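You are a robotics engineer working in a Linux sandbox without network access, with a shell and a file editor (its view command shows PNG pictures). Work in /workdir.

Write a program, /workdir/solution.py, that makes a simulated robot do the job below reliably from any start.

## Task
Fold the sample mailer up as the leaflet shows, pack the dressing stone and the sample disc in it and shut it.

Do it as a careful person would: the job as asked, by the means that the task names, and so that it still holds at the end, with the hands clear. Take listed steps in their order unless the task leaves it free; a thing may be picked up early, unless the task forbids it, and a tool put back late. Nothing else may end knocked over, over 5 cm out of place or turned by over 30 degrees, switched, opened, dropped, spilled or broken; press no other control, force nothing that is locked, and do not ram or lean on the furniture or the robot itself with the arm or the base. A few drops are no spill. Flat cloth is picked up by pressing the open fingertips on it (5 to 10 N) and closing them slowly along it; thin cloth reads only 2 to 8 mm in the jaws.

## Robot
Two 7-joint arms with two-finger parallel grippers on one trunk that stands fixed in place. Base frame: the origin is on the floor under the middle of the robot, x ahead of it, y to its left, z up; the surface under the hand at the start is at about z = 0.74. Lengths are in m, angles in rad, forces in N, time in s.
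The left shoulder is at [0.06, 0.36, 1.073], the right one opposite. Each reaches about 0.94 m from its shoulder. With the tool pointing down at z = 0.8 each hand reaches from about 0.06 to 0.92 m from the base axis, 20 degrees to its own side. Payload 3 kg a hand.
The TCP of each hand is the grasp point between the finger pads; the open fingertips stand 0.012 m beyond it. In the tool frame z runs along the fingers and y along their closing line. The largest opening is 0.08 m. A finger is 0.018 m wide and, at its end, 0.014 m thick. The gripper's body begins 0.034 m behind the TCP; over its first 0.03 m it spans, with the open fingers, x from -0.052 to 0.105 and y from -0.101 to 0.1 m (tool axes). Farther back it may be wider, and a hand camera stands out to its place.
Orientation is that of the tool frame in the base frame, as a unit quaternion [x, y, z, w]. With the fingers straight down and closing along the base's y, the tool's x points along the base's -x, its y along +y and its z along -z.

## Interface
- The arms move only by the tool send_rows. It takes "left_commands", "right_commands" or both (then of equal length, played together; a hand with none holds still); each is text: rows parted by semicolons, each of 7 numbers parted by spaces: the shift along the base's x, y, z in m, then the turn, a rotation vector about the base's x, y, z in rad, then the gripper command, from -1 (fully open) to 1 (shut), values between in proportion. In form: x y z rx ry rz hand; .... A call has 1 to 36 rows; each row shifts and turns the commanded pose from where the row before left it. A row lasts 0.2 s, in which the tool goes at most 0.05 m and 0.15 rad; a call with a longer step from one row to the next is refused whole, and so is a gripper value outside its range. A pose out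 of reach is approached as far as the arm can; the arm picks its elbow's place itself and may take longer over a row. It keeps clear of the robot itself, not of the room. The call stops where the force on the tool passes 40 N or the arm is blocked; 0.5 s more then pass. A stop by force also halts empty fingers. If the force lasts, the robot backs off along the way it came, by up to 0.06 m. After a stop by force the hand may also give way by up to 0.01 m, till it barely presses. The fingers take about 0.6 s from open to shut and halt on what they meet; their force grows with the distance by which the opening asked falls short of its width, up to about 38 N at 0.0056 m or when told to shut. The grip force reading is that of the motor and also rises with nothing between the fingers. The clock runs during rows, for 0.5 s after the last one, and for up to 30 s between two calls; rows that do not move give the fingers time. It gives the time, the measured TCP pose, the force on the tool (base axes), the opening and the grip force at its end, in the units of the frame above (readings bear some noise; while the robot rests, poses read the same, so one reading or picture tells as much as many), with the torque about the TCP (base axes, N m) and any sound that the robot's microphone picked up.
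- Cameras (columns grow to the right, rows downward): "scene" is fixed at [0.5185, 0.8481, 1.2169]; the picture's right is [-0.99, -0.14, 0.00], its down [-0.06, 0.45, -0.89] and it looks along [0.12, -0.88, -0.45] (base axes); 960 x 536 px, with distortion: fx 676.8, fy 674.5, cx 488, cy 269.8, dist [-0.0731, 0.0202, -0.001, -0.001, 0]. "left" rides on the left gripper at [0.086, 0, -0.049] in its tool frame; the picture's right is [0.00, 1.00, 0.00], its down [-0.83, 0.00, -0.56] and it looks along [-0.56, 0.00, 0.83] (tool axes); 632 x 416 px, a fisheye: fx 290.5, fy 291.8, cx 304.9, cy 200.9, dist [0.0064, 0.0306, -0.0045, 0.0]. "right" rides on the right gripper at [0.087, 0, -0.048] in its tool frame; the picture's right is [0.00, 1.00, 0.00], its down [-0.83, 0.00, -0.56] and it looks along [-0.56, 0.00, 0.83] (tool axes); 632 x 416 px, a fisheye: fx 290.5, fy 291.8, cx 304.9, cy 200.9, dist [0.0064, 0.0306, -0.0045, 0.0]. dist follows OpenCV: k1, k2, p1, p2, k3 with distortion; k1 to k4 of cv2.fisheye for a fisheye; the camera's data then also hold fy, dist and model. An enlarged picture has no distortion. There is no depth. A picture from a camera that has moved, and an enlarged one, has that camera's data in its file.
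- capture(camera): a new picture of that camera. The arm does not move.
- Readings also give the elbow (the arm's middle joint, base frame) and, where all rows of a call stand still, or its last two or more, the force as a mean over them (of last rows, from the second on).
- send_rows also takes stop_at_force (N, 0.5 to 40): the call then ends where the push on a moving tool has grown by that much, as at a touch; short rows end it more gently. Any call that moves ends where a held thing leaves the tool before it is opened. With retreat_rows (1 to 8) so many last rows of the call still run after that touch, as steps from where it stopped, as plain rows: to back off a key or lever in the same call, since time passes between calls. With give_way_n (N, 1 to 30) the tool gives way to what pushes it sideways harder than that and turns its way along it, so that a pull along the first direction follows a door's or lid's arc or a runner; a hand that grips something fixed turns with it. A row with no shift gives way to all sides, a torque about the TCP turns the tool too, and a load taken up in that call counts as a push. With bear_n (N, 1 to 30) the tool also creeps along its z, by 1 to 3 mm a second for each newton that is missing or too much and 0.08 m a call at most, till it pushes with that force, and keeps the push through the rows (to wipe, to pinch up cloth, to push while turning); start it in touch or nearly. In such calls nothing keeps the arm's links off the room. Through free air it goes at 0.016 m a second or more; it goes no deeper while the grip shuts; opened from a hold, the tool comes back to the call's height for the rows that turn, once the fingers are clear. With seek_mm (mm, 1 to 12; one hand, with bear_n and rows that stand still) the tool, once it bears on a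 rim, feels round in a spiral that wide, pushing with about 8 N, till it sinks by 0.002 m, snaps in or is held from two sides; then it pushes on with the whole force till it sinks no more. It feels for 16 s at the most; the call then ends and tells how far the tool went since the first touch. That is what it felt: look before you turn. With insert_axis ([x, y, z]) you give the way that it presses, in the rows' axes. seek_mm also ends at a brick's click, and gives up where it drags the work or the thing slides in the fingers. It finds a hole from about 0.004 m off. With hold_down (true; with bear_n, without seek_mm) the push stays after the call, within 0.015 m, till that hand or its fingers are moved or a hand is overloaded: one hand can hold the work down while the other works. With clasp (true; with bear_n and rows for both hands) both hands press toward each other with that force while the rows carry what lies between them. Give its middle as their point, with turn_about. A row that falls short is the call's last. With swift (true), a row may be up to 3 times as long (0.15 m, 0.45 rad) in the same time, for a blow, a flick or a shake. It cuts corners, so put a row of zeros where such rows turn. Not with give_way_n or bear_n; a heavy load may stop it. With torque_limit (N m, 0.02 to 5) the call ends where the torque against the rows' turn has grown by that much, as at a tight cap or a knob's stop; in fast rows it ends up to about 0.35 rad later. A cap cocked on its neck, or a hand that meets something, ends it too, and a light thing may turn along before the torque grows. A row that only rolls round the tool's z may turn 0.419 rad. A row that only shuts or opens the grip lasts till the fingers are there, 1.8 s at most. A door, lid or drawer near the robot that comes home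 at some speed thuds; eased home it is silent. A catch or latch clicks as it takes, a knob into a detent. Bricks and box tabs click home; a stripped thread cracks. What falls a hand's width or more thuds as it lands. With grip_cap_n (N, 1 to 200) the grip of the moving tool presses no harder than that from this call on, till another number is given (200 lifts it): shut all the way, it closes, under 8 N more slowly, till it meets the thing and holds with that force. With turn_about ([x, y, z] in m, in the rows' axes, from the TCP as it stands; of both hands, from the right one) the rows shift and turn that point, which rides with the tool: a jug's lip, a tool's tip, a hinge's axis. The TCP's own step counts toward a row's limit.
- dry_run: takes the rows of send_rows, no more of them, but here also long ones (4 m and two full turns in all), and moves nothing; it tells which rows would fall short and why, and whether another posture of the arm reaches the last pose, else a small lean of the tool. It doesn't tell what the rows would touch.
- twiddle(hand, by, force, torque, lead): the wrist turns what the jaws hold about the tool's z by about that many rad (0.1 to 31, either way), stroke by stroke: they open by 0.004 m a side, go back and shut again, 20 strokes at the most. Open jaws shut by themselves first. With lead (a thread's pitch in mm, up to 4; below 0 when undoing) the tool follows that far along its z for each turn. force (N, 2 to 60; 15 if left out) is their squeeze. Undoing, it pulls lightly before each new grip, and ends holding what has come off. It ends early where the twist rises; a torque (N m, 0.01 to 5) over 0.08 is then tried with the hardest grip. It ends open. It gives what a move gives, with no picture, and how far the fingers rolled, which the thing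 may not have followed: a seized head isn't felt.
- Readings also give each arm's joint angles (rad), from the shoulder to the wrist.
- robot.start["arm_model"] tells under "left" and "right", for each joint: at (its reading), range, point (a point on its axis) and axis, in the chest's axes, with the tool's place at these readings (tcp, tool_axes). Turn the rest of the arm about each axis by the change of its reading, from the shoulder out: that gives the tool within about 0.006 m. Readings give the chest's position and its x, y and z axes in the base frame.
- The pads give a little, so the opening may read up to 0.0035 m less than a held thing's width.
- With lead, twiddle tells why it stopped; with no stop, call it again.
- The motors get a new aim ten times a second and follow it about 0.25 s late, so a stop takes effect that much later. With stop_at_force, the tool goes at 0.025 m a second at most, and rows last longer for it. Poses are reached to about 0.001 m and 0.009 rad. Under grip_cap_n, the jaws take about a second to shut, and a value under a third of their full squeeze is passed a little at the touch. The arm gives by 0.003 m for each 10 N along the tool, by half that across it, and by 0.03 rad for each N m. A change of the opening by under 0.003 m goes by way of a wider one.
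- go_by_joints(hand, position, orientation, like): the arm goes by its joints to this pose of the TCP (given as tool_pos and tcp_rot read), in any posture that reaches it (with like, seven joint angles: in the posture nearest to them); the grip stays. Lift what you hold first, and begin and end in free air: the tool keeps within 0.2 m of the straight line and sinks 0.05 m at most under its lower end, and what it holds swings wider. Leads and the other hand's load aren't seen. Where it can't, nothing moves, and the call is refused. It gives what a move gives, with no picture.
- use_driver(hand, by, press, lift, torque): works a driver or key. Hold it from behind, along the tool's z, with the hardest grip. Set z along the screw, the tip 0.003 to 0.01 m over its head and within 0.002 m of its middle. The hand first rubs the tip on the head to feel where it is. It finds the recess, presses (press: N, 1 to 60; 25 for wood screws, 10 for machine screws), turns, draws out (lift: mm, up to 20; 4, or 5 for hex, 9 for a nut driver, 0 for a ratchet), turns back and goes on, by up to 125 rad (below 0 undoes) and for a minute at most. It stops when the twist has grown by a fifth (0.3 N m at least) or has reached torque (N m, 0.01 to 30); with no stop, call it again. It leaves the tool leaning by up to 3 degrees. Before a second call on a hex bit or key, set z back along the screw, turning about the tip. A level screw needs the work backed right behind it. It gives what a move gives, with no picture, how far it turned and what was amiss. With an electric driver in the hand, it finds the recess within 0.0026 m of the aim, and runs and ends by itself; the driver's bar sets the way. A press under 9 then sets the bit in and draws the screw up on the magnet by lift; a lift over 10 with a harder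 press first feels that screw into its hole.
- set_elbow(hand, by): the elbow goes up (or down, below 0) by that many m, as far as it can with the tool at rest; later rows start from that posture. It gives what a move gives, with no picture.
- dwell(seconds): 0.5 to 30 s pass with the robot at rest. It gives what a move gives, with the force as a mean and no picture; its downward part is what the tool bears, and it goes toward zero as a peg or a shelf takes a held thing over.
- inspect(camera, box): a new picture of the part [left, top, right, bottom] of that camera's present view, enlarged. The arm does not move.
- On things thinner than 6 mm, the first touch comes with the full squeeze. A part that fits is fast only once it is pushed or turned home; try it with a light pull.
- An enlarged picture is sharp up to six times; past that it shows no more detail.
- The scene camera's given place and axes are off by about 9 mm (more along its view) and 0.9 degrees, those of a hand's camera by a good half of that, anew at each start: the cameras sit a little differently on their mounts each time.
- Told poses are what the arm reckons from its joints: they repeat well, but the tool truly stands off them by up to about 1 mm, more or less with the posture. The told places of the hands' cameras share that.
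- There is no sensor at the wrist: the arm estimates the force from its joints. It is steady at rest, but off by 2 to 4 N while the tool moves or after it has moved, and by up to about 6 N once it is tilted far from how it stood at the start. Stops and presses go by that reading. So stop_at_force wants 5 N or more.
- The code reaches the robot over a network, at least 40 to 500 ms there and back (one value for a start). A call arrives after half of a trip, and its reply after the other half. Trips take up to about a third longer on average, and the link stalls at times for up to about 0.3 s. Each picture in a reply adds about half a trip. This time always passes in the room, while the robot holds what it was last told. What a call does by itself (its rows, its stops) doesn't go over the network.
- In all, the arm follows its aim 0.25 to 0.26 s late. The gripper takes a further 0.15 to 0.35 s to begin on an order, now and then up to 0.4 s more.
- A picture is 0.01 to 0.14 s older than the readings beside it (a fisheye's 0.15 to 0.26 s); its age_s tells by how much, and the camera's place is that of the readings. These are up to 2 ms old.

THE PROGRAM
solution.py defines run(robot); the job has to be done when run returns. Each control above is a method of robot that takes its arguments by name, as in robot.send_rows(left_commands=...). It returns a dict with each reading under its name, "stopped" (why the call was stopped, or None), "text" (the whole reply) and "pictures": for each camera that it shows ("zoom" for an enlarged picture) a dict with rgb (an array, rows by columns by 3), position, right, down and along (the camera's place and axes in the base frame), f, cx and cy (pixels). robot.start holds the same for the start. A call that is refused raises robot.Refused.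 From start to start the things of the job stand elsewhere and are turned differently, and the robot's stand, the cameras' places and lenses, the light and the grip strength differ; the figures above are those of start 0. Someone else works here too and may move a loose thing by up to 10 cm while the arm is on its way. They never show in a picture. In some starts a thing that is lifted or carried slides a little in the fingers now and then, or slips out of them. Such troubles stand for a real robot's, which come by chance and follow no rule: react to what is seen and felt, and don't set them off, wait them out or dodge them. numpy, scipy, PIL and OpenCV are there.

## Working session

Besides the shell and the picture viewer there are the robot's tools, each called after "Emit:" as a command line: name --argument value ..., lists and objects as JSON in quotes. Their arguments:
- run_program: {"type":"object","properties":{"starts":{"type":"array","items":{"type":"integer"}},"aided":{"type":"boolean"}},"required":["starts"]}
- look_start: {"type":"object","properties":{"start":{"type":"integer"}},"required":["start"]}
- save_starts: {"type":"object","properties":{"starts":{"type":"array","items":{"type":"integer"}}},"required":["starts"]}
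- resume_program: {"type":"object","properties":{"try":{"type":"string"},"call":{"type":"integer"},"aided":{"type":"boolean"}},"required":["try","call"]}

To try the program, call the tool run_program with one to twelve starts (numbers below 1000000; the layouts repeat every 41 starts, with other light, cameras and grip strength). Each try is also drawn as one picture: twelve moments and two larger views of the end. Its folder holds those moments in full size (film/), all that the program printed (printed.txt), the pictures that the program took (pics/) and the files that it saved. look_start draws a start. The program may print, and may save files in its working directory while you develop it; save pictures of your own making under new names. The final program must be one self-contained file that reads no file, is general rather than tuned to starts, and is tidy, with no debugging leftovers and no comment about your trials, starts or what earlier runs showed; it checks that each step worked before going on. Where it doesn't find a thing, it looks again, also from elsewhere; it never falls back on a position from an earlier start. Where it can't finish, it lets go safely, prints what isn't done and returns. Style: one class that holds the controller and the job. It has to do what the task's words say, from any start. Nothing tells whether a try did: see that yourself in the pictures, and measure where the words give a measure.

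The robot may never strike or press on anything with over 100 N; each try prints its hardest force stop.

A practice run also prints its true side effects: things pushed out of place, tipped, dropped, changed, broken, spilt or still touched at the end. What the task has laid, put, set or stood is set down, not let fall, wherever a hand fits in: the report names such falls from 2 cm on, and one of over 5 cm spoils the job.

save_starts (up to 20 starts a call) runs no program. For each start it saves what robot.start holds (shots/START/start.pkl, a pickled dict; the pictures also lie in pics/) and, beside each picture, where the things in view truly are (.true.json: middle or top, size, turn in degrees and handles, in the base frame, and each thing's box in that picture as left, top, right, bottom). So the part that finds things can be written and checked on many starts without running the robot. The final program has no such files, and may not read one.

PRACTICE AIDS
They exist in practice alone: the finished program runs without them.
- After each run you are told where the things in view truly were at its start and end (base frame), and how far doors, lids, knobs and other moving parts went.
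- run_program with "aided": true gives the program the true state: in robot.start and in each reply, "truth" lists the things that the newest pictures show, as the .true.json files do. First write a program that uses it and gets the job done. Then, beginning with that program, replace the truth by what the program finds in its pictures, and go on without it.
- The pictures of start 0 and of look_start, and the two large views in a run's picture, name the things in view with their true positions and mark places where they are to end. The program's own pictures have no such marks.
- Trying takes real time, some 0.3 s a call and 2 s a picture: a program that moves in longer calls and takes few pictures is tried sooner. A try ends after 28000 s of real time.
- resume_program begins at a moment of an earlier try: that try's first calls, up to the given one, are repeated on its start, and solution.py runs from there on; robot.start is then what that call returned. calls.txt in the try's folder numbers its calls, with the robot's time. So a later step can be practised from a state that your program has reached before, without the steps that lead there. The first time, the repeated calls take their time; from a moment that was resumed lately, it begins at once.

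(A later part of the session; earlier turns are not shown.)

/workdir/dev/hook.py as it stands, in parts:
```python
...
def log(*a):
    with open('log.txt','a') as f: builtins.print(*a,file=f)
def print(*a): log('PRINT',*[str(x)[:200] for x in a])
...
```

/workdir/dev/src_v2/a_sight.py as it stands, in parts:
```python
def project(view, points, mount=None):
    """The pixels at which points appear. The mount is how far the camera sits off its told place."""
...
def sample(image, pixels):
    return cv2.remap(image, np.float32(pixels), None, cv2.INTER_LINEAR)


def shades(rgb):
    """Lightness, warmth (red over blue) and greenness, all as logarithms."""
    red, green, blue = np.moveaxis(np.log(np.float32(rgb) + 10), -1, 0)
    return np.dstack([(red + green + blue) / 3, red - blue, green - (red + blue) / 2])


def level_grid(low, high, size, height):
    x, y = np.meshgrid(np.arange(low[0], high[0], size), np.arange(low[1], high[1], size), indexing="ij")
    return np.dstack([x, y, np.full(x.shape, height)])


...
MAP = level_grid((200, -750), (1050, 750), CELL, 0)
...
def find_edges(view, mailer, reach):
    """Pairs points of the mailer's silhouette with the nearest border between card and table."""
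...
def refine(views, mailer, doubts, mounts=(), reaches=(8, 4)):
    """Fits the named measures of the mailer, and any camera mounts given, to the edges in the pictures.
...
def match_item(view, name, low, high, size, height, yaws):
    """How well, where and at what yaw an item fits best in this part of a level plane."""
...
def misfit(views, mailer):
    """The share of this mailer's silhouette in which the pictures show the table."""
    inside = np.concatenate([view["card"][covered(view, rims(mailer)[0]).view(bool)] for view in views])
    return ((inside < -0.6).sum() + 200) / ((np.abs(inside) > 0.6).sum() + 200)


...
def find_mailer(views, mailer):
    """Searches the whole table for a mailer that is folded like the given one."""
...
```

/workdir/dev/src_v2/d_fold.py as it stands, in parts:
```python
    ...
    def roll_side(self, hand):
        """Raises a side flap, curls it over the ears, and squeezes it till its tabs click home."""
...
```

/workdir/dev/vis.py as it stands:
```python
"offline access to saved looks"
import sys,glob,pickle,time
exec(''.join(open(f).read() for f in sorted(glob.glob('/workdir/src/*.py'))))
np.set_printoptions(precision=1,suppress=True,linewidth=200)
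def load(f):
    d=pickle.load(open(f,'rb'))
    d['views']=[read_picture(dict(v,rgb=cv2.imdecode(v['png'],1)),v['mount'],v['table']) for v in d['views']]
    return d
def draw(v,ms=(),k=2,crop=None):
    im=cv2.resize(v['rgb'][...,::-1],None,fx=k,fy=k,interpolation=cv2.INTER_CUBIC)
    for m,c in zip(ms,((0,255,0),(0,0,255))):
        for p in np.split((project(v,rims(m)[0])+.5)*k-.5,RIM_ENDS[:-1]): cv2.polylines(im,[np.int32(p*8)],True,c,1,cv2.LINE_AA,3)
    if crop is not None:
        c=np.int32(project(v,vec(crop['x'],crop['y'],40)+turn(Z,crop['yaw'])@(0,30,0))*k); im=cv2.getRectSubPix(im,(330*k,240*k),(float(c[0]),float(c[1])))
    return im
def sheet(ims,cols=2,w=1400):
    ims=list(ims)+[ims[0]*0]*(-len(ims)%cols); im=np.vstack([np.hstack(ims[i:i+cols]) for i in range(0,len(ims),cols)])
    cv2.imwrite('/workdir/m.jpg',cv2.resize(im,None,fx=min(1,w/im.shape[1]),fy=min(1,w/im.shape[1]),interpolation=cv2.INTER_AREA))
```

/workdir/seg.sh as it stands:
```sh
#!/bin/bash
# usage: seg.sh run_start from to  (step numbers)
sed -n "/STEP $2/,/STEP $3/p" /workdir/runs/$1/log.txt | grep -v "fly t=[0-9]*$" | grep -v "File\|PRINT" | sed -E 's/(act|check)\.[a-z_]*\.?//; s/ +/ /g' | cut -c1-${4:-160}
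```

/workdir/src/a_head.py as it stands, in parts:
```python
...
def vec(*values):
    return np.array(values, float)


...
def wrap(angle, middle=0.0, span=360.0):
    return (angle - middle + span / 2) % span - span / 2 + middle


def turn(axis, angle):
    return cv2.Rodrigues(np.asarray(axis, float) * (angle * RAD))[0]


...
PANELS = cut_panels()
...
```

View /workdir/m.jpg

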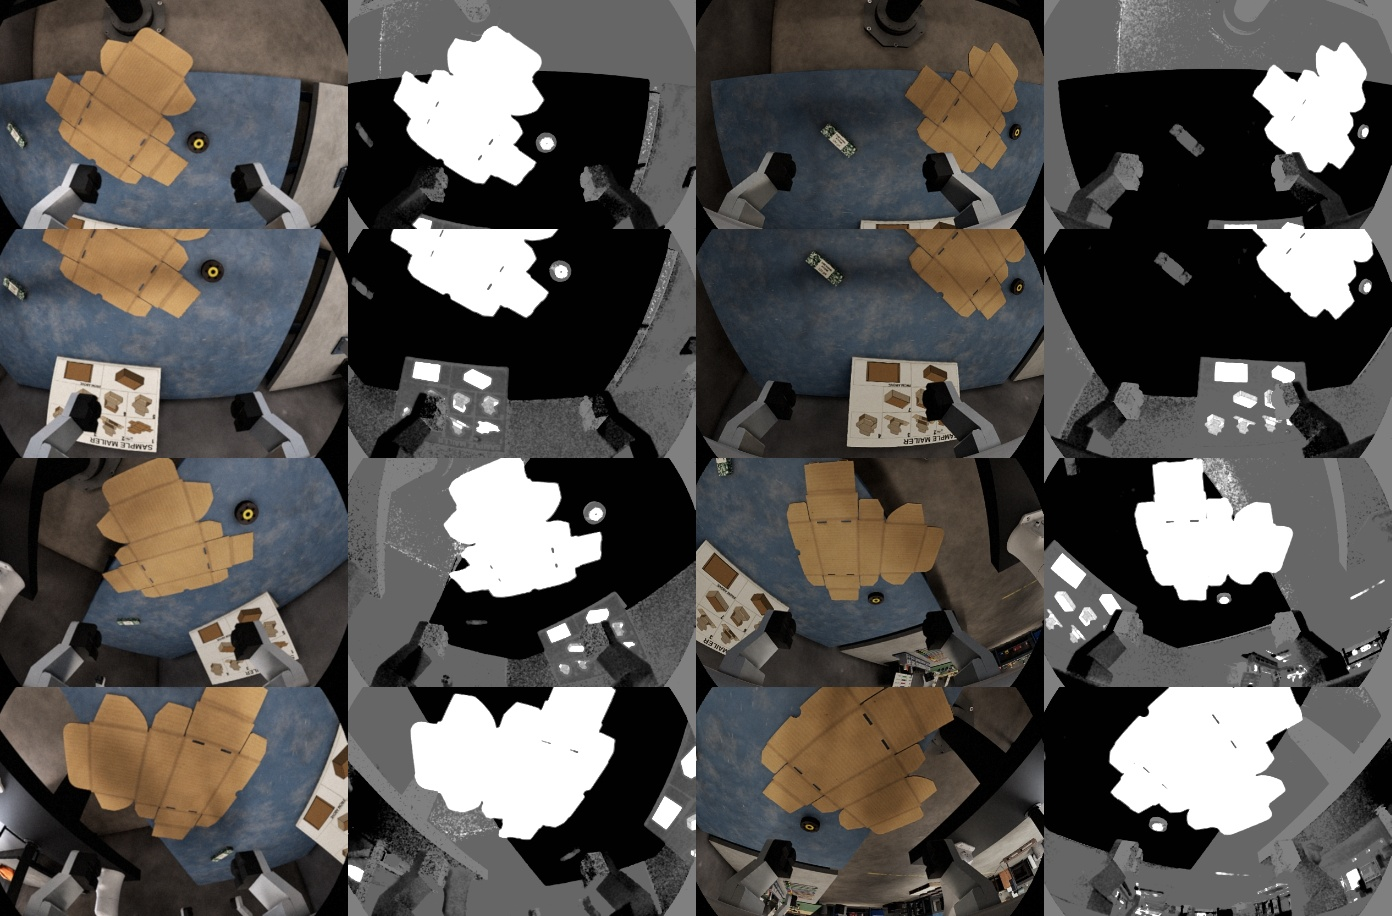

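```bash
cd /workdir && cat > /tmp/t3.py <<'E'
exec(open('/workdir/dev/vis.py').read())
for f in sorted(glob.glob('runs/057_*/L01_survey.pkl')):
    d=load(f); V=d['views']; M=[np.zeros(6),np.zeros(6)]
    for i,v in enumerate(V): v['mount']=M[i%2]
    m=dict.fromkeys((*PANELS,'x','y','yaw'),0.); m=find_mailer(V[:4],m)
    m,a=refine(V,m,{"x": 10, "y": 10, "yaw": 3},M,(14,8,4,3))
    print(f[14:16],a,[len(find_edges(v,m,8)[0]) for v in V],'%.3f'%max(misfit([v],m) for v in V[:2]+V[4:]),M[0],M[1])
E
python3 /tmp/t3.py; cat > /tmp/t4.py <<'E'
exec(open('/workdir/dev/vis.py').read())
ims=[]
for f in sorted(glob.glob('runs/05[67]_*/L*_spot.pkl')):
    d=load(f); v=d['views'][-1]; n=d['name']; a=d['around']
    if a is None: continue
    turns = vec(*range(-9, 9)) if n == "stone" else vec(0)
    s1,x,y,yaw=match_item(v,n,a[:2]-140,a[:2]+140,2,d['base']+17,10*turns)
    s,x,y,yaw=match_item(v,n,(x-66,y-66),(x+66,y+66),1,d['base']+17,yaw+turns)
    t=d['T'][n]; e=1000*vec(*t['centre'][:2])-(x,y)
    if s<0.62 or abs(e).max()>3: print(f[14:20],n,d['base'],'%.2f %.2f'%(s1,s),e,round(wrap(yaw-t['yaw'],0,180)) if n=='stone' else '')
    if s<0.52 and n=='stone' and len(ims)<4 and f[14:16] not in [i[0] for i in ims]: ims.append((f[14:16],v['rgb'][...,::-1]))
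sheet([i[1] for i in ims])
E
python3 /tmp/t4.py | awk '{k=$1; sub(/\/L.*/,"",k); c[k $2 $3]++; if (c[k $2 $3]<3) print}'
```

```text
41 [200, 186, 162, 158, 208, 208, 167, 145] [207, 194, 166, 163, 218, 212, 184, 155] 0.015 [ 1.4  0.  14.1 -0.2  0.7  0.1] [ 4.   8.5 12.8  0.   0.2  0.1]
43 [230, 238, 210, 223, 263, 247, 221, 236] [237, 244, 214, 225, 266, 260, 245, 267] 0.076 [-4.9 -4.1  4.5 -0.6 -0.2 -0.2] [ 1.3  1.5 -3.8  0.1 -0.  -0.1]
44 [256, 245, 185, 172, 258, 268, 229, 242] [265, 256, 190, 176, 282, 286, 257, 245] 0.008 [ 2.8  3.8  6.3 -0.5 -0.   0.4] [ 3.3 -1.6 -4.3 -0.4  0.1  0.6]
49 [274, 270, 172, 174, 283, 283, 256, 243] [282, 283, 183, 179, 287, 295, 270, 273] 0.008 [-1.1 -5.1  4.5 -0.5 -0.1  0.2] [ 0.8 -1.   2.2 -0.3 -0.5 -0.6]
50 [225, 262, 278, 236, 274, 263, 269, 272] [234, 275, 287, 244, 285, 293, 271, 300] 0.117 [ 2.4 -2.4  1.6  0.6 -0.  -0. ] [ 2.   6.9  6.7  0.5  0.6 -0.1]
52 [245, 246, 248, 234, 274, 270, 225, 237] [252, 254, 266, 238, 287, 274, 252, 245] 0.044 [-5.9 -1.8 -1.8  0.5  0.2 -1. ] [ 3.3 -3.8  0.3  0.1 -0.1 -0.1]
60 [270, 264, 214, 199, 278, 285, 267, 238] [282, 273, 218, 203, 294, 288, 282, 260] 0.019 [ 0.  -8.3 -6.8 -0.3  0.1 -0.1] [ 0.6 -2.   5.9 -0.6  0.2  0. ]
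62 [138, 170, 186, 181, 192, 181, 185, 166] [143, 174, 189, 188, 197, 201, 186, 188] 0.040 [ 0.6 -1.8 -5.4 -0.  -0.2 -0.4] [-3.3 -0.8 -0.5  0.  -0.3 -0.3]
64 [258, 268, 144, 142, 258, 268, 239, 245] [265, 272, 147, 143, 273, 270, 259, 246] 0.009 [ 4.3 -5.7 -6.5  0.3  0.1 -0. ] [-1.   1.6  9.1 -0.4 -0.   0. ]
71 [254, 269, 254, 235, 271, 270, 233, 254] [255, 276, 259, 240, 297, 288, 248, 280] 0.032 [ 2.4 -4.8 14.5  0.2 -0.1 -0.5] [ 4.6  1.6 -6.3 -0.1  0.1 -0.2]
76 [247, 264, 223, 227, 276, 285, 260, 242] [267, 272, 241, 232, 294, 288, 274, 259] 0.057 [-5.4  1.4 -5.  -0.5  0.5 -0.4] [ 0.1 -5.9  1.9 -0.7  0.4  0.2]
79 [246, 237, 231, 246, 282, 273, 253, 243] [251, 249, 238, 256, 291, 279, 267, 268] 0.107 [-0.4 -0.9  2.  -0.5  0.4  0.1] [ 0.5 -1.  10.7 -0.5 -0.3  0. ]
15/L02 stone 0.0 0.54 0.56 [2. 1.] 0
15/L18 stone 0.0 0.55 0.57 [2. 1.] 0
15/L20 stone 3 0.52 0.52 [-0.5  1.7] 0
18/L20 stone 3 0.55 0.56 [ 1.6 -1.4] 0
18/L24 disc 3 0.58 0.59 [ 1.5 -1.4] 
24/L20 stone 3 0.52 0.52 [-1.6 -0.4] 1
24/L24 disc 3 0.60 0.61 [ 0.4 -1. ] 
32/L20 stone 0.0 0.39 0.40 [-3. -1.] 0
32/L24 stone 3 0.50 0.50 [-1.2 -0.9] 1
32/L28 disc 3 0.30 0.30 [151.8 557. ] 
32/L33 disc 3 0.58 0.59 [-0.3 -0.8] 
43/L20 stone 3 0.51 0.52 [-2.2  0.2] 0
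43/L24 disc 3 0.59 0.60 [-0.5 -1.3] 
44/L05 disc 0.0 0.21 0.21 [ 63. 101.] 
44/L24 stone 3 0.61 0.61 [ 0.6 -0.1] 1
44/L28 disc 3 0.31 0.31 [ 58.7 127.2] 
44/L34 disc 3 0.60 0.61 [ 0.8 -1.2] 
49/L20 stone 3 0.56 0.56 [1.3 0.9] 0
50/L19 stone 3 0.51 0.51 [-0.8  0.1] 1
50/L21 disc 0.0 0.54 0.55 [0. 0.] 
50/L24 disc 3 0.60 0.61 [0.3 0.2] 
52/L02 stone 0.0 0.41 0.43 [ 1. -1.] 1
52/L04 stone 0.0 0.42 0.43 [ 1. -1.] 1
60/L02 stone 0.0 0.51 0.52 [4. 0.] 1
62/L02 stone 0.0 0.60 0.61 [ 0. -2.] 1
64/L19 stone 3 0.25 0.25 [  12.7 -240.7] -15
64/L23 stone 3 0.57 0.58 [-0.6  0.3] 0
64/L27 disc 3 0.29 0.28 [174.3 518.6] 
64/L32 disc 3 0.56 0.57 [ 1.1 -0.3] 
71/L19 stone 3 0.52 0.52 [-0.2  0. ] 0
76/L19 stone 3 0.51 0.51 [ 1.4 -0.9] 0
79/L02 stone 0.0 0.59 0.59 [ 1. -1.] 0
79/L18 stone 0.0 0.52 0.52 [ 1. -1.] 1
79/L20 stone 3 0.48 0.48 [-2.2 -0.8] 1
79/L24 disc 3 0.59 0.60 [ 0.8 -2.1] 
```

View /workdir/m.jpg

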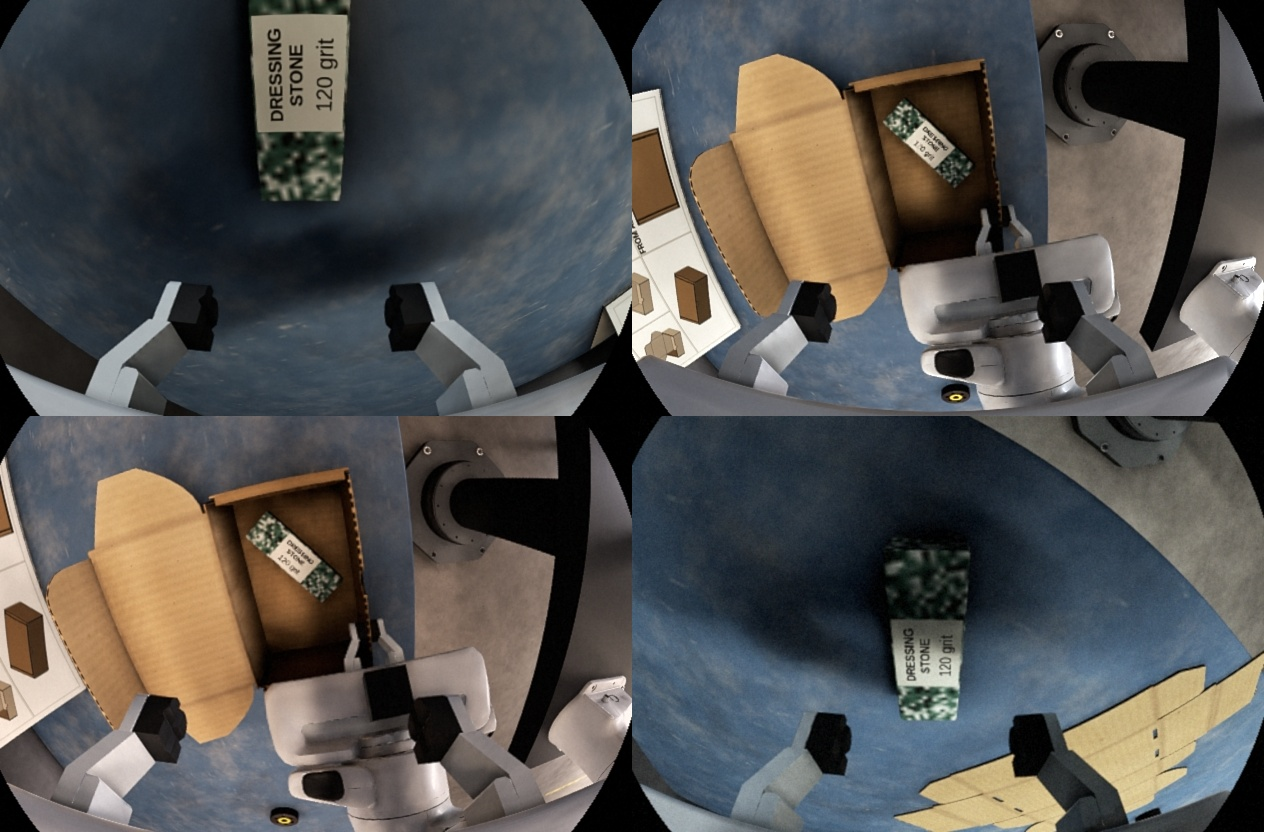

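```bash
cd /workdir && cat > dev/items_eval.py <<'E'
exec(open('/workdir/dev/vis.py').read())
def data():
    D=[]
    for f in sorted(glob.glob('runs/05[5-9]_*/L*_spot.pkl')+glob.glob('runs/06*/L*_spot.pkl')+glob.glob('runs/05[6-9]_*/L01_survey.pkl')):
        if '057_start52' in f and int(f.split('/L')[1][:2])>4: continue
        d=load(f)
        if 'survey' in f:
            for n,i in(('stone',1),('disc',0)):
                if n in d['T']: D.append((f[5:20]+' wide',n,d['views'][i],None,0,d['T'][n]))
        elif d['name'] in d['T']: D.append((f[5:20]+(' box' if d['base'] else ' near' if d['around'] is not None else ' wide'),d['name'],d['views'][-1],d['around'],d['base'],d['T'][d['name']]))
    return D
def evaluate(D,feat,patt,show=3):
    R={}
    for tag,n,v,a,base,t in D:
        low,high=(MAP[0,0],MAP[-1,-1]) if a is None else (a[:2]-140,a[:2]+140)
        g=level_grid(low,high,2,base+17); im=feat(v,g,2); c=1000*vec(*t['centre'][:2]); tr=fa=-1; err=None
        for yaw in (range(-90,90,10) if n=='stone' else [0]):
            p,mask=patt(n,yaw,2); r=score(im,p,mask); h=len(p)//2; G=g[h:h+r.shape[0],h:h+r.shape[1],:2]; dist=np.linalg.norm(G-c,axis=2)
            if (dist<12).any() and r[dist<12].max()>tr: tr=r[dist<12].max(); err=dist[dist<12][r[dist<12].argmax()]
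            fa=max(fa,r[dist>=15].max())
        R.setdefault((n,tag.split()[1]),[]).append((round(float(tr),2),round(float(fa),2),tag[9:15],err and round(float(err),1)))
    for k,r in R.items():
        print(k,len(r),'true',[(x[0],x[2]) for x in sorted(r) if x[0]>-1][:show],'med',np.median([x[0] for x in r]),'false',[(x[1],x[2]) for x in sorted(r,key=lambda x:-x[1])[:2]],'err',sorted([x[3] or 0 for x in r])[-3:])
def score(im,p,mask):
    return cv2.matchTemplate(im,p,cv2.TM_CCOEFF_NORMED,mask=mask)
E
cat > /tmp/t5.py <<'E'
exec(open('/workdir/dev/items_eval.py').read())
D=data(); print(len(D))
def mk(wl,wg,wn,hp,margin):
    def feat(v,g,size):
        rgb=cv2.GaussianBlur(sample(np.float32(v['rgb']),project(v,g)),(0,0),2/size)
        l,w,gr=np.moveaxis(shades(rgb),-1,0); w=w-v['table']
        if hp: l=l-cv2.GaussianBlur(l,(0,0),hp/size)
        gr=gr-0.22*np.maximum(w-0.4,0)
        ne=np.interp(w,(0.12,0.3,0.55,0.75),(0,1,1,0))
        im=np.float32(np.dstack([wl*l,wg*gr,wn*ne])); return im+np.random.default_rng(0).normal(0,0.05,im.shape).astype(np.float32)
    def patt(name,yaw,size):
        half={"stone":62,"disc":38}[name]
        along,across=np.abs(np.moveaxis(level_grid((-half,-half),(half+1,half+1),size,0)@turn(Z,yaw),-1,0)[:2])
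        if name=='stone':
            body,label=[np.clip(np.minimum(L-along,16-across)/size+.5,0,1) for L in(50,22)]
            ch=[0.8*label+0.1*body,(body-label)/7,body]; mask=(along<50+margin)&(across<16+margin)
        else:
            r=np.hypot(along,across); ring=1.*((r>5.5)&(r<11.5)); body=1.*(r<28)
            ch=[1.1*ring-0.8*body,ring/5,body-ring]; mask=r<28+margin
        ch=[cv2.GaussianBlur(c,(0,0),2/size) for c in ch]
        if hp: ch[0]=ch[0]-cv2.GaussianBlur(ch[0],(0,0),hp/size,borderType=cv2.BORDER_CONSTANT)
        return np.float32(np.dstack([wl*ch[0],wg*ch[1],wn*ch[2]])),(np.uint8(mask) if margin<50 else None)
    return feat,patt
DD=[d for d in D if d[3] is not None]
for a in [(1,6,0,0,99),(1,6,0,0,9),(1,6,0.7,0,9),(1.3,6,0.7,14,9),(1.3,6,0.7,14,99)]:
    print(a); t=time.time(); evaluate(DD,*mk(*a)); print(time.time()-t)
E
python3 /tmp/t5.py
```

```text
132
(1, 6, 0, 0, 99)
('disc', 'near') 35 true [(0.4, '50/L21'), (0.61, '64/L25'), (0.62, '64/L02')] med 0.7 false [(0.46, '79/L22'), (0.42, '79/L03')] err [3.2, 4.5, 5.0]
('stone', 'near') 28 true [(0.4, '52/L04'), (0.4, '52/L02'), (0.4, '32/L20')] med 0.61 false [(0.49, '64/L17'), (0.46, '49/L18')] err [3.2, 3.2, 4.1]
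('stone', 'box') 14 true [(0.66, '79/L20'), (0.67, '76/L19'), (0.69, '71/L19')] med 0.7 false [(0.49, '17/L19'), (0.49, '24/L20')] err [1.7, 1.8, 2.2]
('disc', 'box') 16 true [(0.49, '64/L32'), (0.49, '43/L24'), (0.5, '18/L24')] med 0.515 false [(0.42, '49/L24'), (0.4, '44/L28')] err [2.1, 2.3, 2.5]
4.254956960678101
(1, 6, 0, 0, 9)
('disc', 'near') 35 true [(0.49, '50/L21'), (0.59, '64/L25'), (0.59, '64/L30')] med 0.68 false [(0.37, '49/L03'), (0.36, '15/L03')] err [3.2, 4.5, 5.0]
('stone', 'near') 28 true [(0.53, '52/L02'), (0.53, '52/L04'), (0.58, '32/L20')] med 0.69 false [(0.5, '32/L22'), (0.49, '71/L17')] err [3.2, 3.2, 4.1]
('stone', 'box') 14 true [(0.76, '76/L19'), (0.77, '43/L20'), (0.77, '79/L20')] med 0.795 false [(0.48, '64/L23'), (0.48, '79/L20')] err [1.7, 1.7, 1.8]
('disc', 'box') 16 true [(0.56, '64/L32'), (0.57, '18/L24'), (0.58, '43/L24')] med 0.61 false [(0.4, '49/L24'), (0.37, '15/L24')] err [2.3, 2.3, 2.5]
12.778889656066895
(1, 6, 0.7, 0, 9)
('disc', 'near') 35 true [(0.49, '50/L21'), (0.58, '64/L30'), (0.59, '64/L25')] med 0.68 false [(0.34, '49/L03'), (0.32, '79/L22')] err [3.6, 4.5, 5.0]
('stone', 'near') 28 true [(0.58, '52/L02'), (0.58, '32/L20'), (0.59, '52/L04')] med 0.735 false [(0.54, '32/L22'), (0.54, '64/L17')] err [3.2, 3.2, 4.1]
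('stone', 'box') 14 true [(0.79, '43/L20'), (0.8, '18/L20'), (0.8, '76/L19')] med 0.82 false [(0.52, '24/L20'), (0.52, '64/L23')] err [1.7, 1.7, 1.8]
('disc', 'box') 16 true [(0.53, '64/L32'), (0.54, '18/L24'), (0.54, '43/L24')] med 0.57 false [(0.33, '49/L24'), (0.3, '44/L28')] err [2.3, 2.3, 2.5]
12.330656051635742
(1.3, 6, 0.7, 14, 9)
('disc', 'near') 35 true [(0.55, '50/L21'), (0.61, '64/L30'), (0.62, '64/L25')] med 0.69 false [(0.32, '49/L03'), (0.28, '15/L03')] err [3.6, 4.5, 5.0]
('stone', 'near') 28 true [(0.63, '32/L20'), (0.74, '15/L18'), (0.75, '15/L02')] med 0.78 false [(0.51, '49/L18'), (0.5, '60/L02')] err [3.2, 3.2, 4.1]
('stone', 'box') 14 true [(0.75, '18/L20'), (0.76, '49/L20'), (0.76, '76/L19')] med 0.77 false [(0.45, '17/L19'), (0.43, '24/L20')] err [1.7, 1.7, 1.8]
('disc', 'box') 16 true [(0.55, '64/L32'), (0.55, '18/L24'), (0.58, '44/L34')] med 0.59 false [(0.32, '43/L24'), (0.32, '64/L27')] err [2.1, 2.3, 2.5]
12.141650676727295
(1.3, 6, 0.7, 14, 99)
('disc', 'near') 35 true [(0.47, '50/L21'), (0.63, '64/L30'), (0.64, '64/L02')] med 0.7 false [(0.34, '79/L22'), (0.31, '49/L03')] err [3.6, 4.5, 5.0]
('stone', 'near') 28 true [(0.6, '32/L20'), (0.72, '44/L02'), (0.73, '43/L18')] med 0.78 false [(0.61, '49/L18'), (0.59, '49/L02')] err [3.2, 3.6, 4.1]
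('stone', 'box') 14 true [(0.66, '76/L19'), (0.67, '64/L23'), (0.67, '71/L19')] med 0.68 false [(0.48, '24/L20'), (0.47, '15/L20')] err [1.7, 1.7, 1.8]
('disc', 'box') 16 true [(0.45, '18/L24'), (0.45, '64/L32'), (0.48, '44/L34')] med 0.495 false [(0.3, '64/L27'), (0.29, '43/L24')] err [2.3, 2.8, 3.5]
4.1550068855285645
```

```bash
cd /workdir && sed -i 's/r\[dist>=15\]/r[dist>=50]/' dev/items_eval.py && cat > /tmp/t6.py <<'E'
exec(open('/workdir/dev/items_eval.py').read())
D=data(); ims=[]
for tag,n,v,a,base,t in D:
    if n!='disc' or a is None: continue
    c=1000*vec(*t['centre'][:2])
    if np.abs(c-a[:2]).max()>80: continue
    s,x,y,_=match_item(v,n,c-66,c+66,1,base+17,[0])
    g=level_grid((x-45,y-45),(x+45,y+45),0.6,base+17); im=sample(v['rgb'],project(v,g))[...,::-1].copy()
    cv2.putText(im,tag[9:15]+' %.0f %.0f'%(x-c[0],y-c[1]),(2,12),0,0.45,(0,255,0)); ims.append(im)
    if len(ims)%4==0: [cv2.circle(im,(75,75),int(r/0.6),(0,0,255)) for r in(5.5,11.5,28)]
sheet(ims[::2][:27],9)
E
python3 /tmp/t6.py
```

```text
(no output)
```

View /workdir/m.jpg

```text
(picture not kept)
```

```bash
cd /workdir && python3 - <<'E'
s=open('/tmp/t5.py').read()
s=s.replace("mask=r<28+margin","mask=r<27")
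s=s[:s.index("DD=")]+'''
for a in [(1.3,6,0.7,14,9),(1.3,6,0,14,9)]:
    print(a); t=time.time(); evaluate(D,*mk(*a)); print(time.time()-t)
'''
open('/tmp/t5.py','w').write(s)
E
python3 /tmp/t5.py
```

```text
132
(1.3, 6, 0.7, 14, 9)
('disc', 'near') 35 true [(0.8, '50/L21'), (0.82, '15/L22'), (0.82, '64/L30')] med 0.84 false [(0.4, '44/L05'), (0.39, '49/L03')] err [2.8, 3.0, 3.2]
('stone', 'near') 28 true [(0.63, '32/L20'), (0.74, '15/L18'), (0.75, '15/L02')] med 0.78 false [(0.33, '76/L17'), (0.32, '44/L22')] err [3.2, 3.2, 4.1]
('stone', 'box') 14 true [(0.75, '18/L20'), (0.76, '76/L19'), (0.76, '49/L20')] med 0.77 false [(0.37, '18/L20'), (0.35, '17/L19')] err [1.7, 1.7, 1.8]
('disc', 'box') 16 true [(0.82, '76/L23'), (0.82, '32/L33'), (0.82, '79/L24')] med 0.83 false [(0.44, '64/L27'), (0.44, '64/L32')] err [2.1, 2.3, 2.5]
('stone', 'wide') 19 true [(0.7, '62/L01'), (0.73, '18/L01'), (0.75, '64/L01')] med 0.78 false [(0.46, '64/L20'), (0.42, '32/L21')] err [3.6, 4.1, 4.5]
('disc', 'wide') 20 true [(0.77, '32/L29'), (0.77, '62/L01'), (0.77, '52/L01')] med 0.81 false [(0.47, '64/L28'), (0.46, '44/L29')] err [2.2, 2.2, 3.2]
81.7318902015686
(1.3, 6, 0, 14, 9)
('disc', 'near') 35 true [(0.82, '50/L21'), (0.84, '15/L22'), (0.84, '17/L21')] med 0.86 false [(0.43, '44/L05'), (0.41, '49/L03')] err [2.8, 2.8, 3.0]
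('stone', 'near') 28 true [(0.61, '32/L20'), (0.71, '50/L17'), (0.72, '52/L02')] med 0.745 false [(0.42, '60/L02'), (0.41, '18/L02')] err [3.2, 3.2, 4.1]
('stone', 'box') 14 true [(0.71, '76/L19'), (0.72, '18/L20'), (0.73, '71/L19')] med 0.74 false [(0.42, '49/L20'), (0.39, '44/L24')] err [1.5, 1.7, 1.8]
('disc', 'box') 16 true [(0.85, '76/L23'), (0.85, '50/L24'), (0.85, '79/L24')] med 0.855 false [(0.51, '44/L28'), (0.5, '32/L28')] err [2.1, 2.4, 2.5]
('stone', 'wide') 19 true [(0.67, '62/L01'), (0.71, '76/L01'), (0.72, '24/L01')] med 0.74 false [(0.43, '18/L01'), (0.43, '64/L20')] err [2.2, 3.0, 4.5]
('disc', 'wide') 20 true [(0.79, '52/L01'), (0.81, '32/L29'), (0.82, '62/L01')] med 0.84 false [(0.54, '64/L01'), (0.54, '76/L01')] err [2.2, 2.2, 3.2]
92.15575933456421
```

```bash
cd /workdir && python3 - <<'E'
import re,glob,numpy as np
for d in sorted(glob.glob('runs/05[67]_*')):
    st={'l':0,'r':0}; prev={}; out=[]
    for l in open(d+'/joints.txt'):
        m=re.match(r'#(\d+) (\S*) ?([lr]) \[(.*)\] \[(.*)\]',l); q=np.array(m[5].split(),float); h=m[3]
        f=abs(q[2])>1.57
        if f!=st[h]: out.append(f"   {h}{'+' if f else '-'} #{m[1]} {m[2][-34:]} {prev[h][:3]}->{q[:3]}")
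        st[h]=f; prev[h]=q
    print(d[-2:],len(out)); print(*out[:4],sep='\n') if out else 0
E
grep -E "^#(28[4-9]|29[0-2]) .* r \[" runs/057_start62/joints.txt | sed -E 's/ +/ /g'; python3 - <<'E'
import sys; sys.path.insert(0,'/workdir/dev'); import arm
print(arm.AM['right']['range'].T)
E
```

```text
15 16
   l+ #82 act.crease_walls.rest.fly [-0.6  0.7  0.9]->[-2.3  0.6  2.4]
   l- #110 act.raise_back.reach_in.fly [-1.9  0.9  2.1]->[-1.6  1.5  1.3]
   l+ #119 check.look.view_from.fly [-1.4  1.2  1.5]->[-1.8  0.6  2.2]
   l- #135 fold_ears.hold_for.pinch_front.fly [-1.9  0.5  2.4]->[-0.7  0.9  1. ]
18 14
   r+ #93 front.press_flap.press_on.land.fly [-0.6 -0.4  0.9]->[-1.2 -0.6  2.1]
   r- #103 check.look.view_from.fly [-1.1 -0.7  2.1]->[-0.5 -0.4  0.8]
   r+ #132 check.look.view_from.fly [-0.5  0.7  1.1]->[-1.5  0.6  2. ]
   r- #140 ct.fold_ears.fold_ear.reach_in.fly [-1.5  0.6  2. ]->[-1.   1.2  1.1]
24 16
   r+ #82 act.crease_walls.rest.fly [-0.6  0.7  0.9]->[-2.3  0.6  2.4]
   r- #110 act.raise_back.reach_in.fly [-2.   0.8  2.1]->[-1.5  1.5  1.3]
   r+ #119 check.look.view_from.fly [-1.4  1.2  1.5]->[-1.8  0.6  2.2]
   r- #139 ct.fold_ears.fold_ear.reach_in.fly [-1.9  0.6  2.4]->[-1.  1.  1.]
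32 8
   l+ #375 act.fold_wing.reach_in.fly [ 1.  -0.7 -0.9]->[ 2.2 -1.3 -2. ]
   l- #385 check.look.view_from.fly [ 2.3 -1.3 -1.7]->[ 1.9 -1.1 -1.2]
   l+ #391 fold_wing.hold_for.pinch_front.fly [ 2.2 -1.2 -1.4]->[ 2.2 -1.4 -2. ]
   l- #417 act.raise_lid.look.view_from.fly [ 2.1 -1.4 -1.9]->[ 1.8 -0.9 -1.2]
41 0
43 14
   r+ #92 front.press_flap.press_on.land.fly [-0.9 -0.3  1.2]->[-1.2 -0.8  2.1]
   r- #102 check.look.view_from.fly [-1.2 -0.8  2.1]->[-0.9 -0.3  1.2]
   r+ #131 check.look.view_from.fly [-0.5  0.6  1. ]->[-1.5  0.6  2. ]
   r- #139 ct.fold_ears.fold_ear.reach_in.fly [-1.5  0.6  2. ]->[-1.   1.2  1.1]
44 29
   l+ #104 act.crease_walls.rest.fly [-0.7  0.8  1. ]->[-2.2  0.7  2.3]
   l- #132 act.raise_back.reach_in.fly [-2.   0.8  2.1]->[-1.7  1.5  1.2]
   l+ #141 check.look.view_from.fly [-1.5  1.2  1.5]->[-1.8  0.7  2.2]
   l- #157 fold_ears.hold_for.pinch_front.fly [-1.9  0.6  2.4]->[-0.7  0.9  1. ]
49 12
   r+ #90 front.press_flap.press_on.land.fly [-0.7 -0.7  1. ]->[-0.7 -1.   1.8]
   r- #100 check.look.view_from.fly [-0.7 -1.1  1.9]->[-0.6 -0.7  1. ]
   r+ #122 act.drag.pinch_front.fly [-0.7 -0.8  1. ]->[-1.3 -1.1  1.9]
   r- #129 check.look.view_from.fly [-1.2 -0.8  1.9]->[-0.8 -0.9  1.1]
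50 14
   r+ #79 front.press_flap.press_on.land.fly [-0.9 -0.3  1.2]->[-1.2 -0.8  2. ]
   r- #89 check.look.view_from.fly [-1.1 -0.9  2.1]->[-0.9 -0.3  1.2]
   r+ #118 check.look.view_from.fly [-0.5  0.6  1.1]->[-1.5  0.6  2. ]
   r- #126 ct.fold_ears.fold_ear.reach_in.fly [-1.5  0.6  2. ]->[-1.   1.2  1.1]
52 0
60 9
   l+ #82 act.crease_walls.rest.fly [-0.7  0.8  1. ]->[-2.2  0.6  2.4]
   l- #110 act.raise_back.reach_in.fly [-2.   0.8  2.2]->[-1.5  1.5  1.3]
   l+ #119 check.look.view_from.fly [-1.3  1.2  1.5]->[-1.7  0.6  2.2]
   l- #135 fold_ears.hold_for.pinch_front.fly [-1.8  0.4  2.3]->[-0.7  0.9  1.1]
62 0
64 12
   l+ #70 act.crease_walls.rest.fly [-0.7  0.7  1. ]->[-2.3  0.6  2.4]
   l- #98 act.raise_back.reach_in.fly [-1.8  1.   2.1]->[-1.7  1.5  1.2]
   l+ #107 check.look.view_from.fly [-1.5  1.3  1.5]->[-1.8  0.8  2.3]
   l- #123 fold_ears.hold_for.pinch_front.fly [-1.9  0.7  2.4]->[-0.7  0.8  1. ]
71 14
   r+ #71 act.crease_walls.rest.fly [-0.7  0.9  1. ]->[-2.2  0.7  2.3]
   r- #99 act.raise_back.reach_in.fly [-2.1  0.8  2.2]->[-1.5  1.5  1.3]
   r+ #108 check.look.view_from.fly [-1.3  1.2  1.4]->[-1.6  0.6  2. ]
   r- #128 ct.fold_ears.fold_ear.reach_in.fly [-1.8  0.4  2.3]->[-0.8  0.9  1. ]
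76 10
   l+ #80 front.press_flap.press_on.land.fly [-0.7 -0.5  1. ]->[-1.  -0.8  2. ]
   l- #90 check.look.view_from.fly [-1.  -0.8  2. ]->[-0.6 -0.4  1. ]
   l+ #112 act.drag.pinch_front.fly [-0.6 -0.4  0.9]->[-1.6 -0.9  2.2]
   l- #123 fold_ears.hold_for.pinch_front.fly [-1.7  0.4  2.2]->[-0.7  1.   1. ]
79 14
   r+ #92 front.press_flap.press_on.land.fly [-1.  -0.4  1.3]->[-1.1 -0.9  2. ]
   r- #102 check.look.view_from.fly [-1.1 -0.9  2. ]->[-1.  -0.4  1.2]
   r+ #131 check.look.view_from.fly [-0.5  0.7  1.1]->[-1.5  0.6  2. ]
   r- #139 ct.fold_ears.fold_ear.reach_in.fly [-1.5  0.6  2. ]->[-1.   1.2  1.1]
#284 act.open_lid.reach_in r [659 -33 198 -89 5 0 64] [ 0.8 0.6 -0.3 1.6 0.3 1.1 -1.3]
#285 act.open_lid.pinch.grip r [659 -33 198 -89 5 0 0] [ 0.8 0.6 -0.3 1.6 0.3 1.1 -1.2]
#286 act.open_lid r [754 -31 55 -89 0 0 0] [ 0.6 1.1 -0.2 1.1 0.2 1. -1.3]
#288 act.open_lid r [763 -30 119 -89 8 0 0] [ 0.5 1.2 -0.2 0.7 0.2 1.4 -1.2]
#289 act.open_lid.let_go.grip r [763 -30 119 -89 8 0 40] [ 0.5 1.2 -0.2 0.7 0.2 1.4 -1.2]
#290 act.open_lid.let_go r [766 -31 162 -88 8 0 40] [ 0.5 1.2 -0.1 0.5 0.2 1.5 -1.2]
#291 withdraw r [766 -31 162 -88 8 0 40] [ 0.5 1.2 -0.1 0.5 0.2 1.5 -1.2]
#292 withdraw r [766 -32 174 -88 8 0 40] [ 0.5 1.2 -0.1 0.4 0.2 1.6 -1.2]
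[[-2.86234 -1.72788 -2.86234  0.10472 -2.86234 -0.57596 -3.64774]
 [ 2.86234  1.72788  2.86234  3.03687  2.86234  3.12414  2.07694]]
```

```bash
cd /workdir && python3 - <<'E'
import re,glob
for d in sorted(glob.glob('runs/057_*')):
    t=open(d+'/log.txt').read(); o=[]
    for s in t.split('STEP ')[1:]:
        if s[:2] in('10','11'):
            L=[l for l in s.split('\n') if 'act.roll_side.grip' in l or 'click' in l]
            o.append(''.join(('C'*l.count('click') if 'click' in l else '.') for l in L))
    print(d[-2:],o)
E
./seg.sh 057_start60 10 11 170 | sed -n '/#20[4-9]/,/#221/p' | sed 's/OFF.*//'; ./seg.sh 057_start44 14 15 200 | grep -v "^#3[0-9]* pick" | cut -c1-150 | head -60
```

```text
41 []
43 ['..CC.', '....CC.']
44 ['....CC.', '..CC.']
49 ['..CC.', '....CC.']
50 ['...CC.', '......CC.']
52 []
60 ['......CC.', '...', '....CC.']
62 ['....CC.', '..', '.....CC.']
64 ['....CC.', '..CC.']
71 ['....CC.', '..CC.']
76 ['..CC.', '..CC.']
79 ['..CC.', '..CC.']
#204 t=503 Lt=98 Li=51 d=[1.3 1. ] 0.5 |r e=[1.6 1.3 8.1] F=[ 3 -7 18] rw=2.8
#205 bear_down t=504 Lbe=92 d=[-0.3 1. ] 0.4 |r e=[0.3 1.2 3.3] F=[ 1 -5 8] rw=2.8
#206 grip t=506 Lbe=90 Lt=70 Li=110 Lfe=90 d=[-0.4 1.2] 0.2 |l e=[-2.1 1.2 2.9] F=[-2 -2 7] lw=9.0 |r e=[-0.4 0.8 3.1] F=[-1 -3 7] rw=2.8
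#207 grip t=508 d=[-0.5 1.1] 0.2 |r e=[-0.4 0.8 3.1] F=[-1 -4 6] rw=2.8
#208 t=510 Li=104 d=[-0.6 1.1] 0.2 |l e=[-0.4 0.5 4.9] F=[-2 -3 14] |r e=[-0.4 0.7 3.1] F=[ 0 -1 7] rw=2.8
#209 grip t=512 Lt=71 Li=109 d=[-0.3 1.1] 0.2 |l e=[-1.8 0.8 4.9] F=[-6 -4 15] lw=9.0 |r e=[-0.1 0.7 3.1] F=[ 1 -2 7] rw=2.8
#210 grip t=514 Lt=70 d=[-0.3 1.1] 0.2 |r e=[-0.1 0.7 3.1] F=[ 2 -3 9] rw=2.8 
#211 t=515 d=[-0.3 1.1] 0.2 |l e=[-1. 1.2 6.8] F=[-6 -6 20] |r e=[-0. 0.7 3.1] F=[ 2 -2 6] rw=2.8
#212 grip t=517 d=[-0.1 1.1] 0.2 |l e=[-1.5 1.3 6.8] F=[-4 -4 18] lw=9.6 |r e=[0.1 0.6 3.1] F=[ 3 -4 6] rw=2.8
#213 grip t=519 Lt=76 Li=103 d=[-0.2 1.2] 0.2 |r e=[-0. 0.7 3.1] F=[ 1 -2 8] rw=2.8 
#214 t=520 Lt=88 Li=92 d=[-0.2 1.1] 0.2 |l e=[-0.6 1. 5.7] F=[-3 -4 15] |r e=[-0. 0.7 3.1] F=[ 0 -1 7] rw=2.8 TEXT ['heard: click, click']
#215 t=522 d=[-0.2 1.1] 0.2 |r e=[-0. 0.7 3.1] F=[ 1 -3 7] rw=2.8
#216 grip t=523 d=[-0.2 1.1] 0.2 |r e=[-0. 0.7 3.1] F=[ 1 -3 8] rw=2.8
#217 t=524 d=[-0.2 1.1] 0.2 |r e=[-0. 0.7 3.1] F=[ 1 -2 8] rw=2.8
LOOK15 10rollleftsideov 0.014 #223 [549.7 -2.8 -90.5] d=[-0.8 0.5] 0.1 tuck=-4/0 Lt=81/88 Li=98/92
STEP 11rollrightsideo #223
STEP 14packdisc #310
#311 release t=611 d=[3.1 1. ] 0.5 lw=3.0
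#312 release.let_go.grip t=612 d=[3.1 1.2] 0.5
#313 release.let_go t=614 d=[3.1 1.2] 0.6
LOOK25 14packdisc 0.005 #317 [500.3 2.5 -90.2] d=[0.6 0.1] 0.4 Lt=81/85 Li=98/94
SPOT disc True [496. 466. 0.] ([0.497, 0.464, 0.748], -69.0)
#325 t=633 d=[0.6 0.3] 0.4 TEXT ['stopped in row 19 (left hand): the held thing left the tool; the commanded pose is now the measured one']
#326 withdraw t=634 d=[0.6 0.3] 0.4
#327 withdraw t=636 d=[0.6 0.3] 0.4
#328 withdraw t=637 d=[0.6 0.3] 0.4
LOOK27 14packdisc 0.005 #332 [500.3 2.8 -90.2] d=[0.8 0.1] 0.4 Lt=81/85 Li=98/94
SPOT disc False [496. 466. 0.] ([0.524, 0.192, 0.748], -16.0)
SPOT disc True [523. 194. 0.] ([0.524, 0.192, 0.748], -16.0)
STEP 14packdisc #339
#342 drag.pinch_front t=658 d=[0.8 0.3] 0.4
#343 drag.pinch_front.pinch.grip t=659 d=[ 1.1 -1.6] -0.1 rw=2.7
#344 drag t=661 d=[40.8 0.3] 0.1 rw=2.7
#345 drag.release t=662 d=[ 1.9 -2. ] -0.3 tilt1 rw=2.7
#346 drag.release.let_go.grip t=663 d=[ 1.9 -2.4] -0.4
#347 drag.release.let_go t=664 d=[ 1.9 -2.4] -0.4
LOOK30 14packdisc 0.006 #351 [497.5 -38.1 -90.4] d=[0.4 0. ] 0.1 Lt=81/85 Li=98/95
LOOK31 14packdisc 0.005 #355 [497.4 -38. -90.5] d=[0.5 0.1] 0.2 Lt=81/85 Li=98/95
SPOT disc True [523. 194. 0.] ([0.524, 0.192, 0.748], -16.0)
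#363 t=684 d=[0.5 0.2] 0.2 lw=54.8
#364 t=687 d=[0.6 0.3] 0.1 lw=54.8
#365 drop_off.grip t=688 lid=-63 d=[-3.4 -0.1] 0.1
#366 drop_off t=690 d=[-3.4 -0.2] 0.1
LOOK33 14packdisc 0.005 #370 [497.2 -33.8 -90.6] d=[0.8 0.1] 0.3 Lt=81/85 Li=98/95
SPOT disc True [519.2 -5.8 0. ] ([0.52, -0.007, 0.751], 39.0)
STEP 15foldleftwingin #374
```

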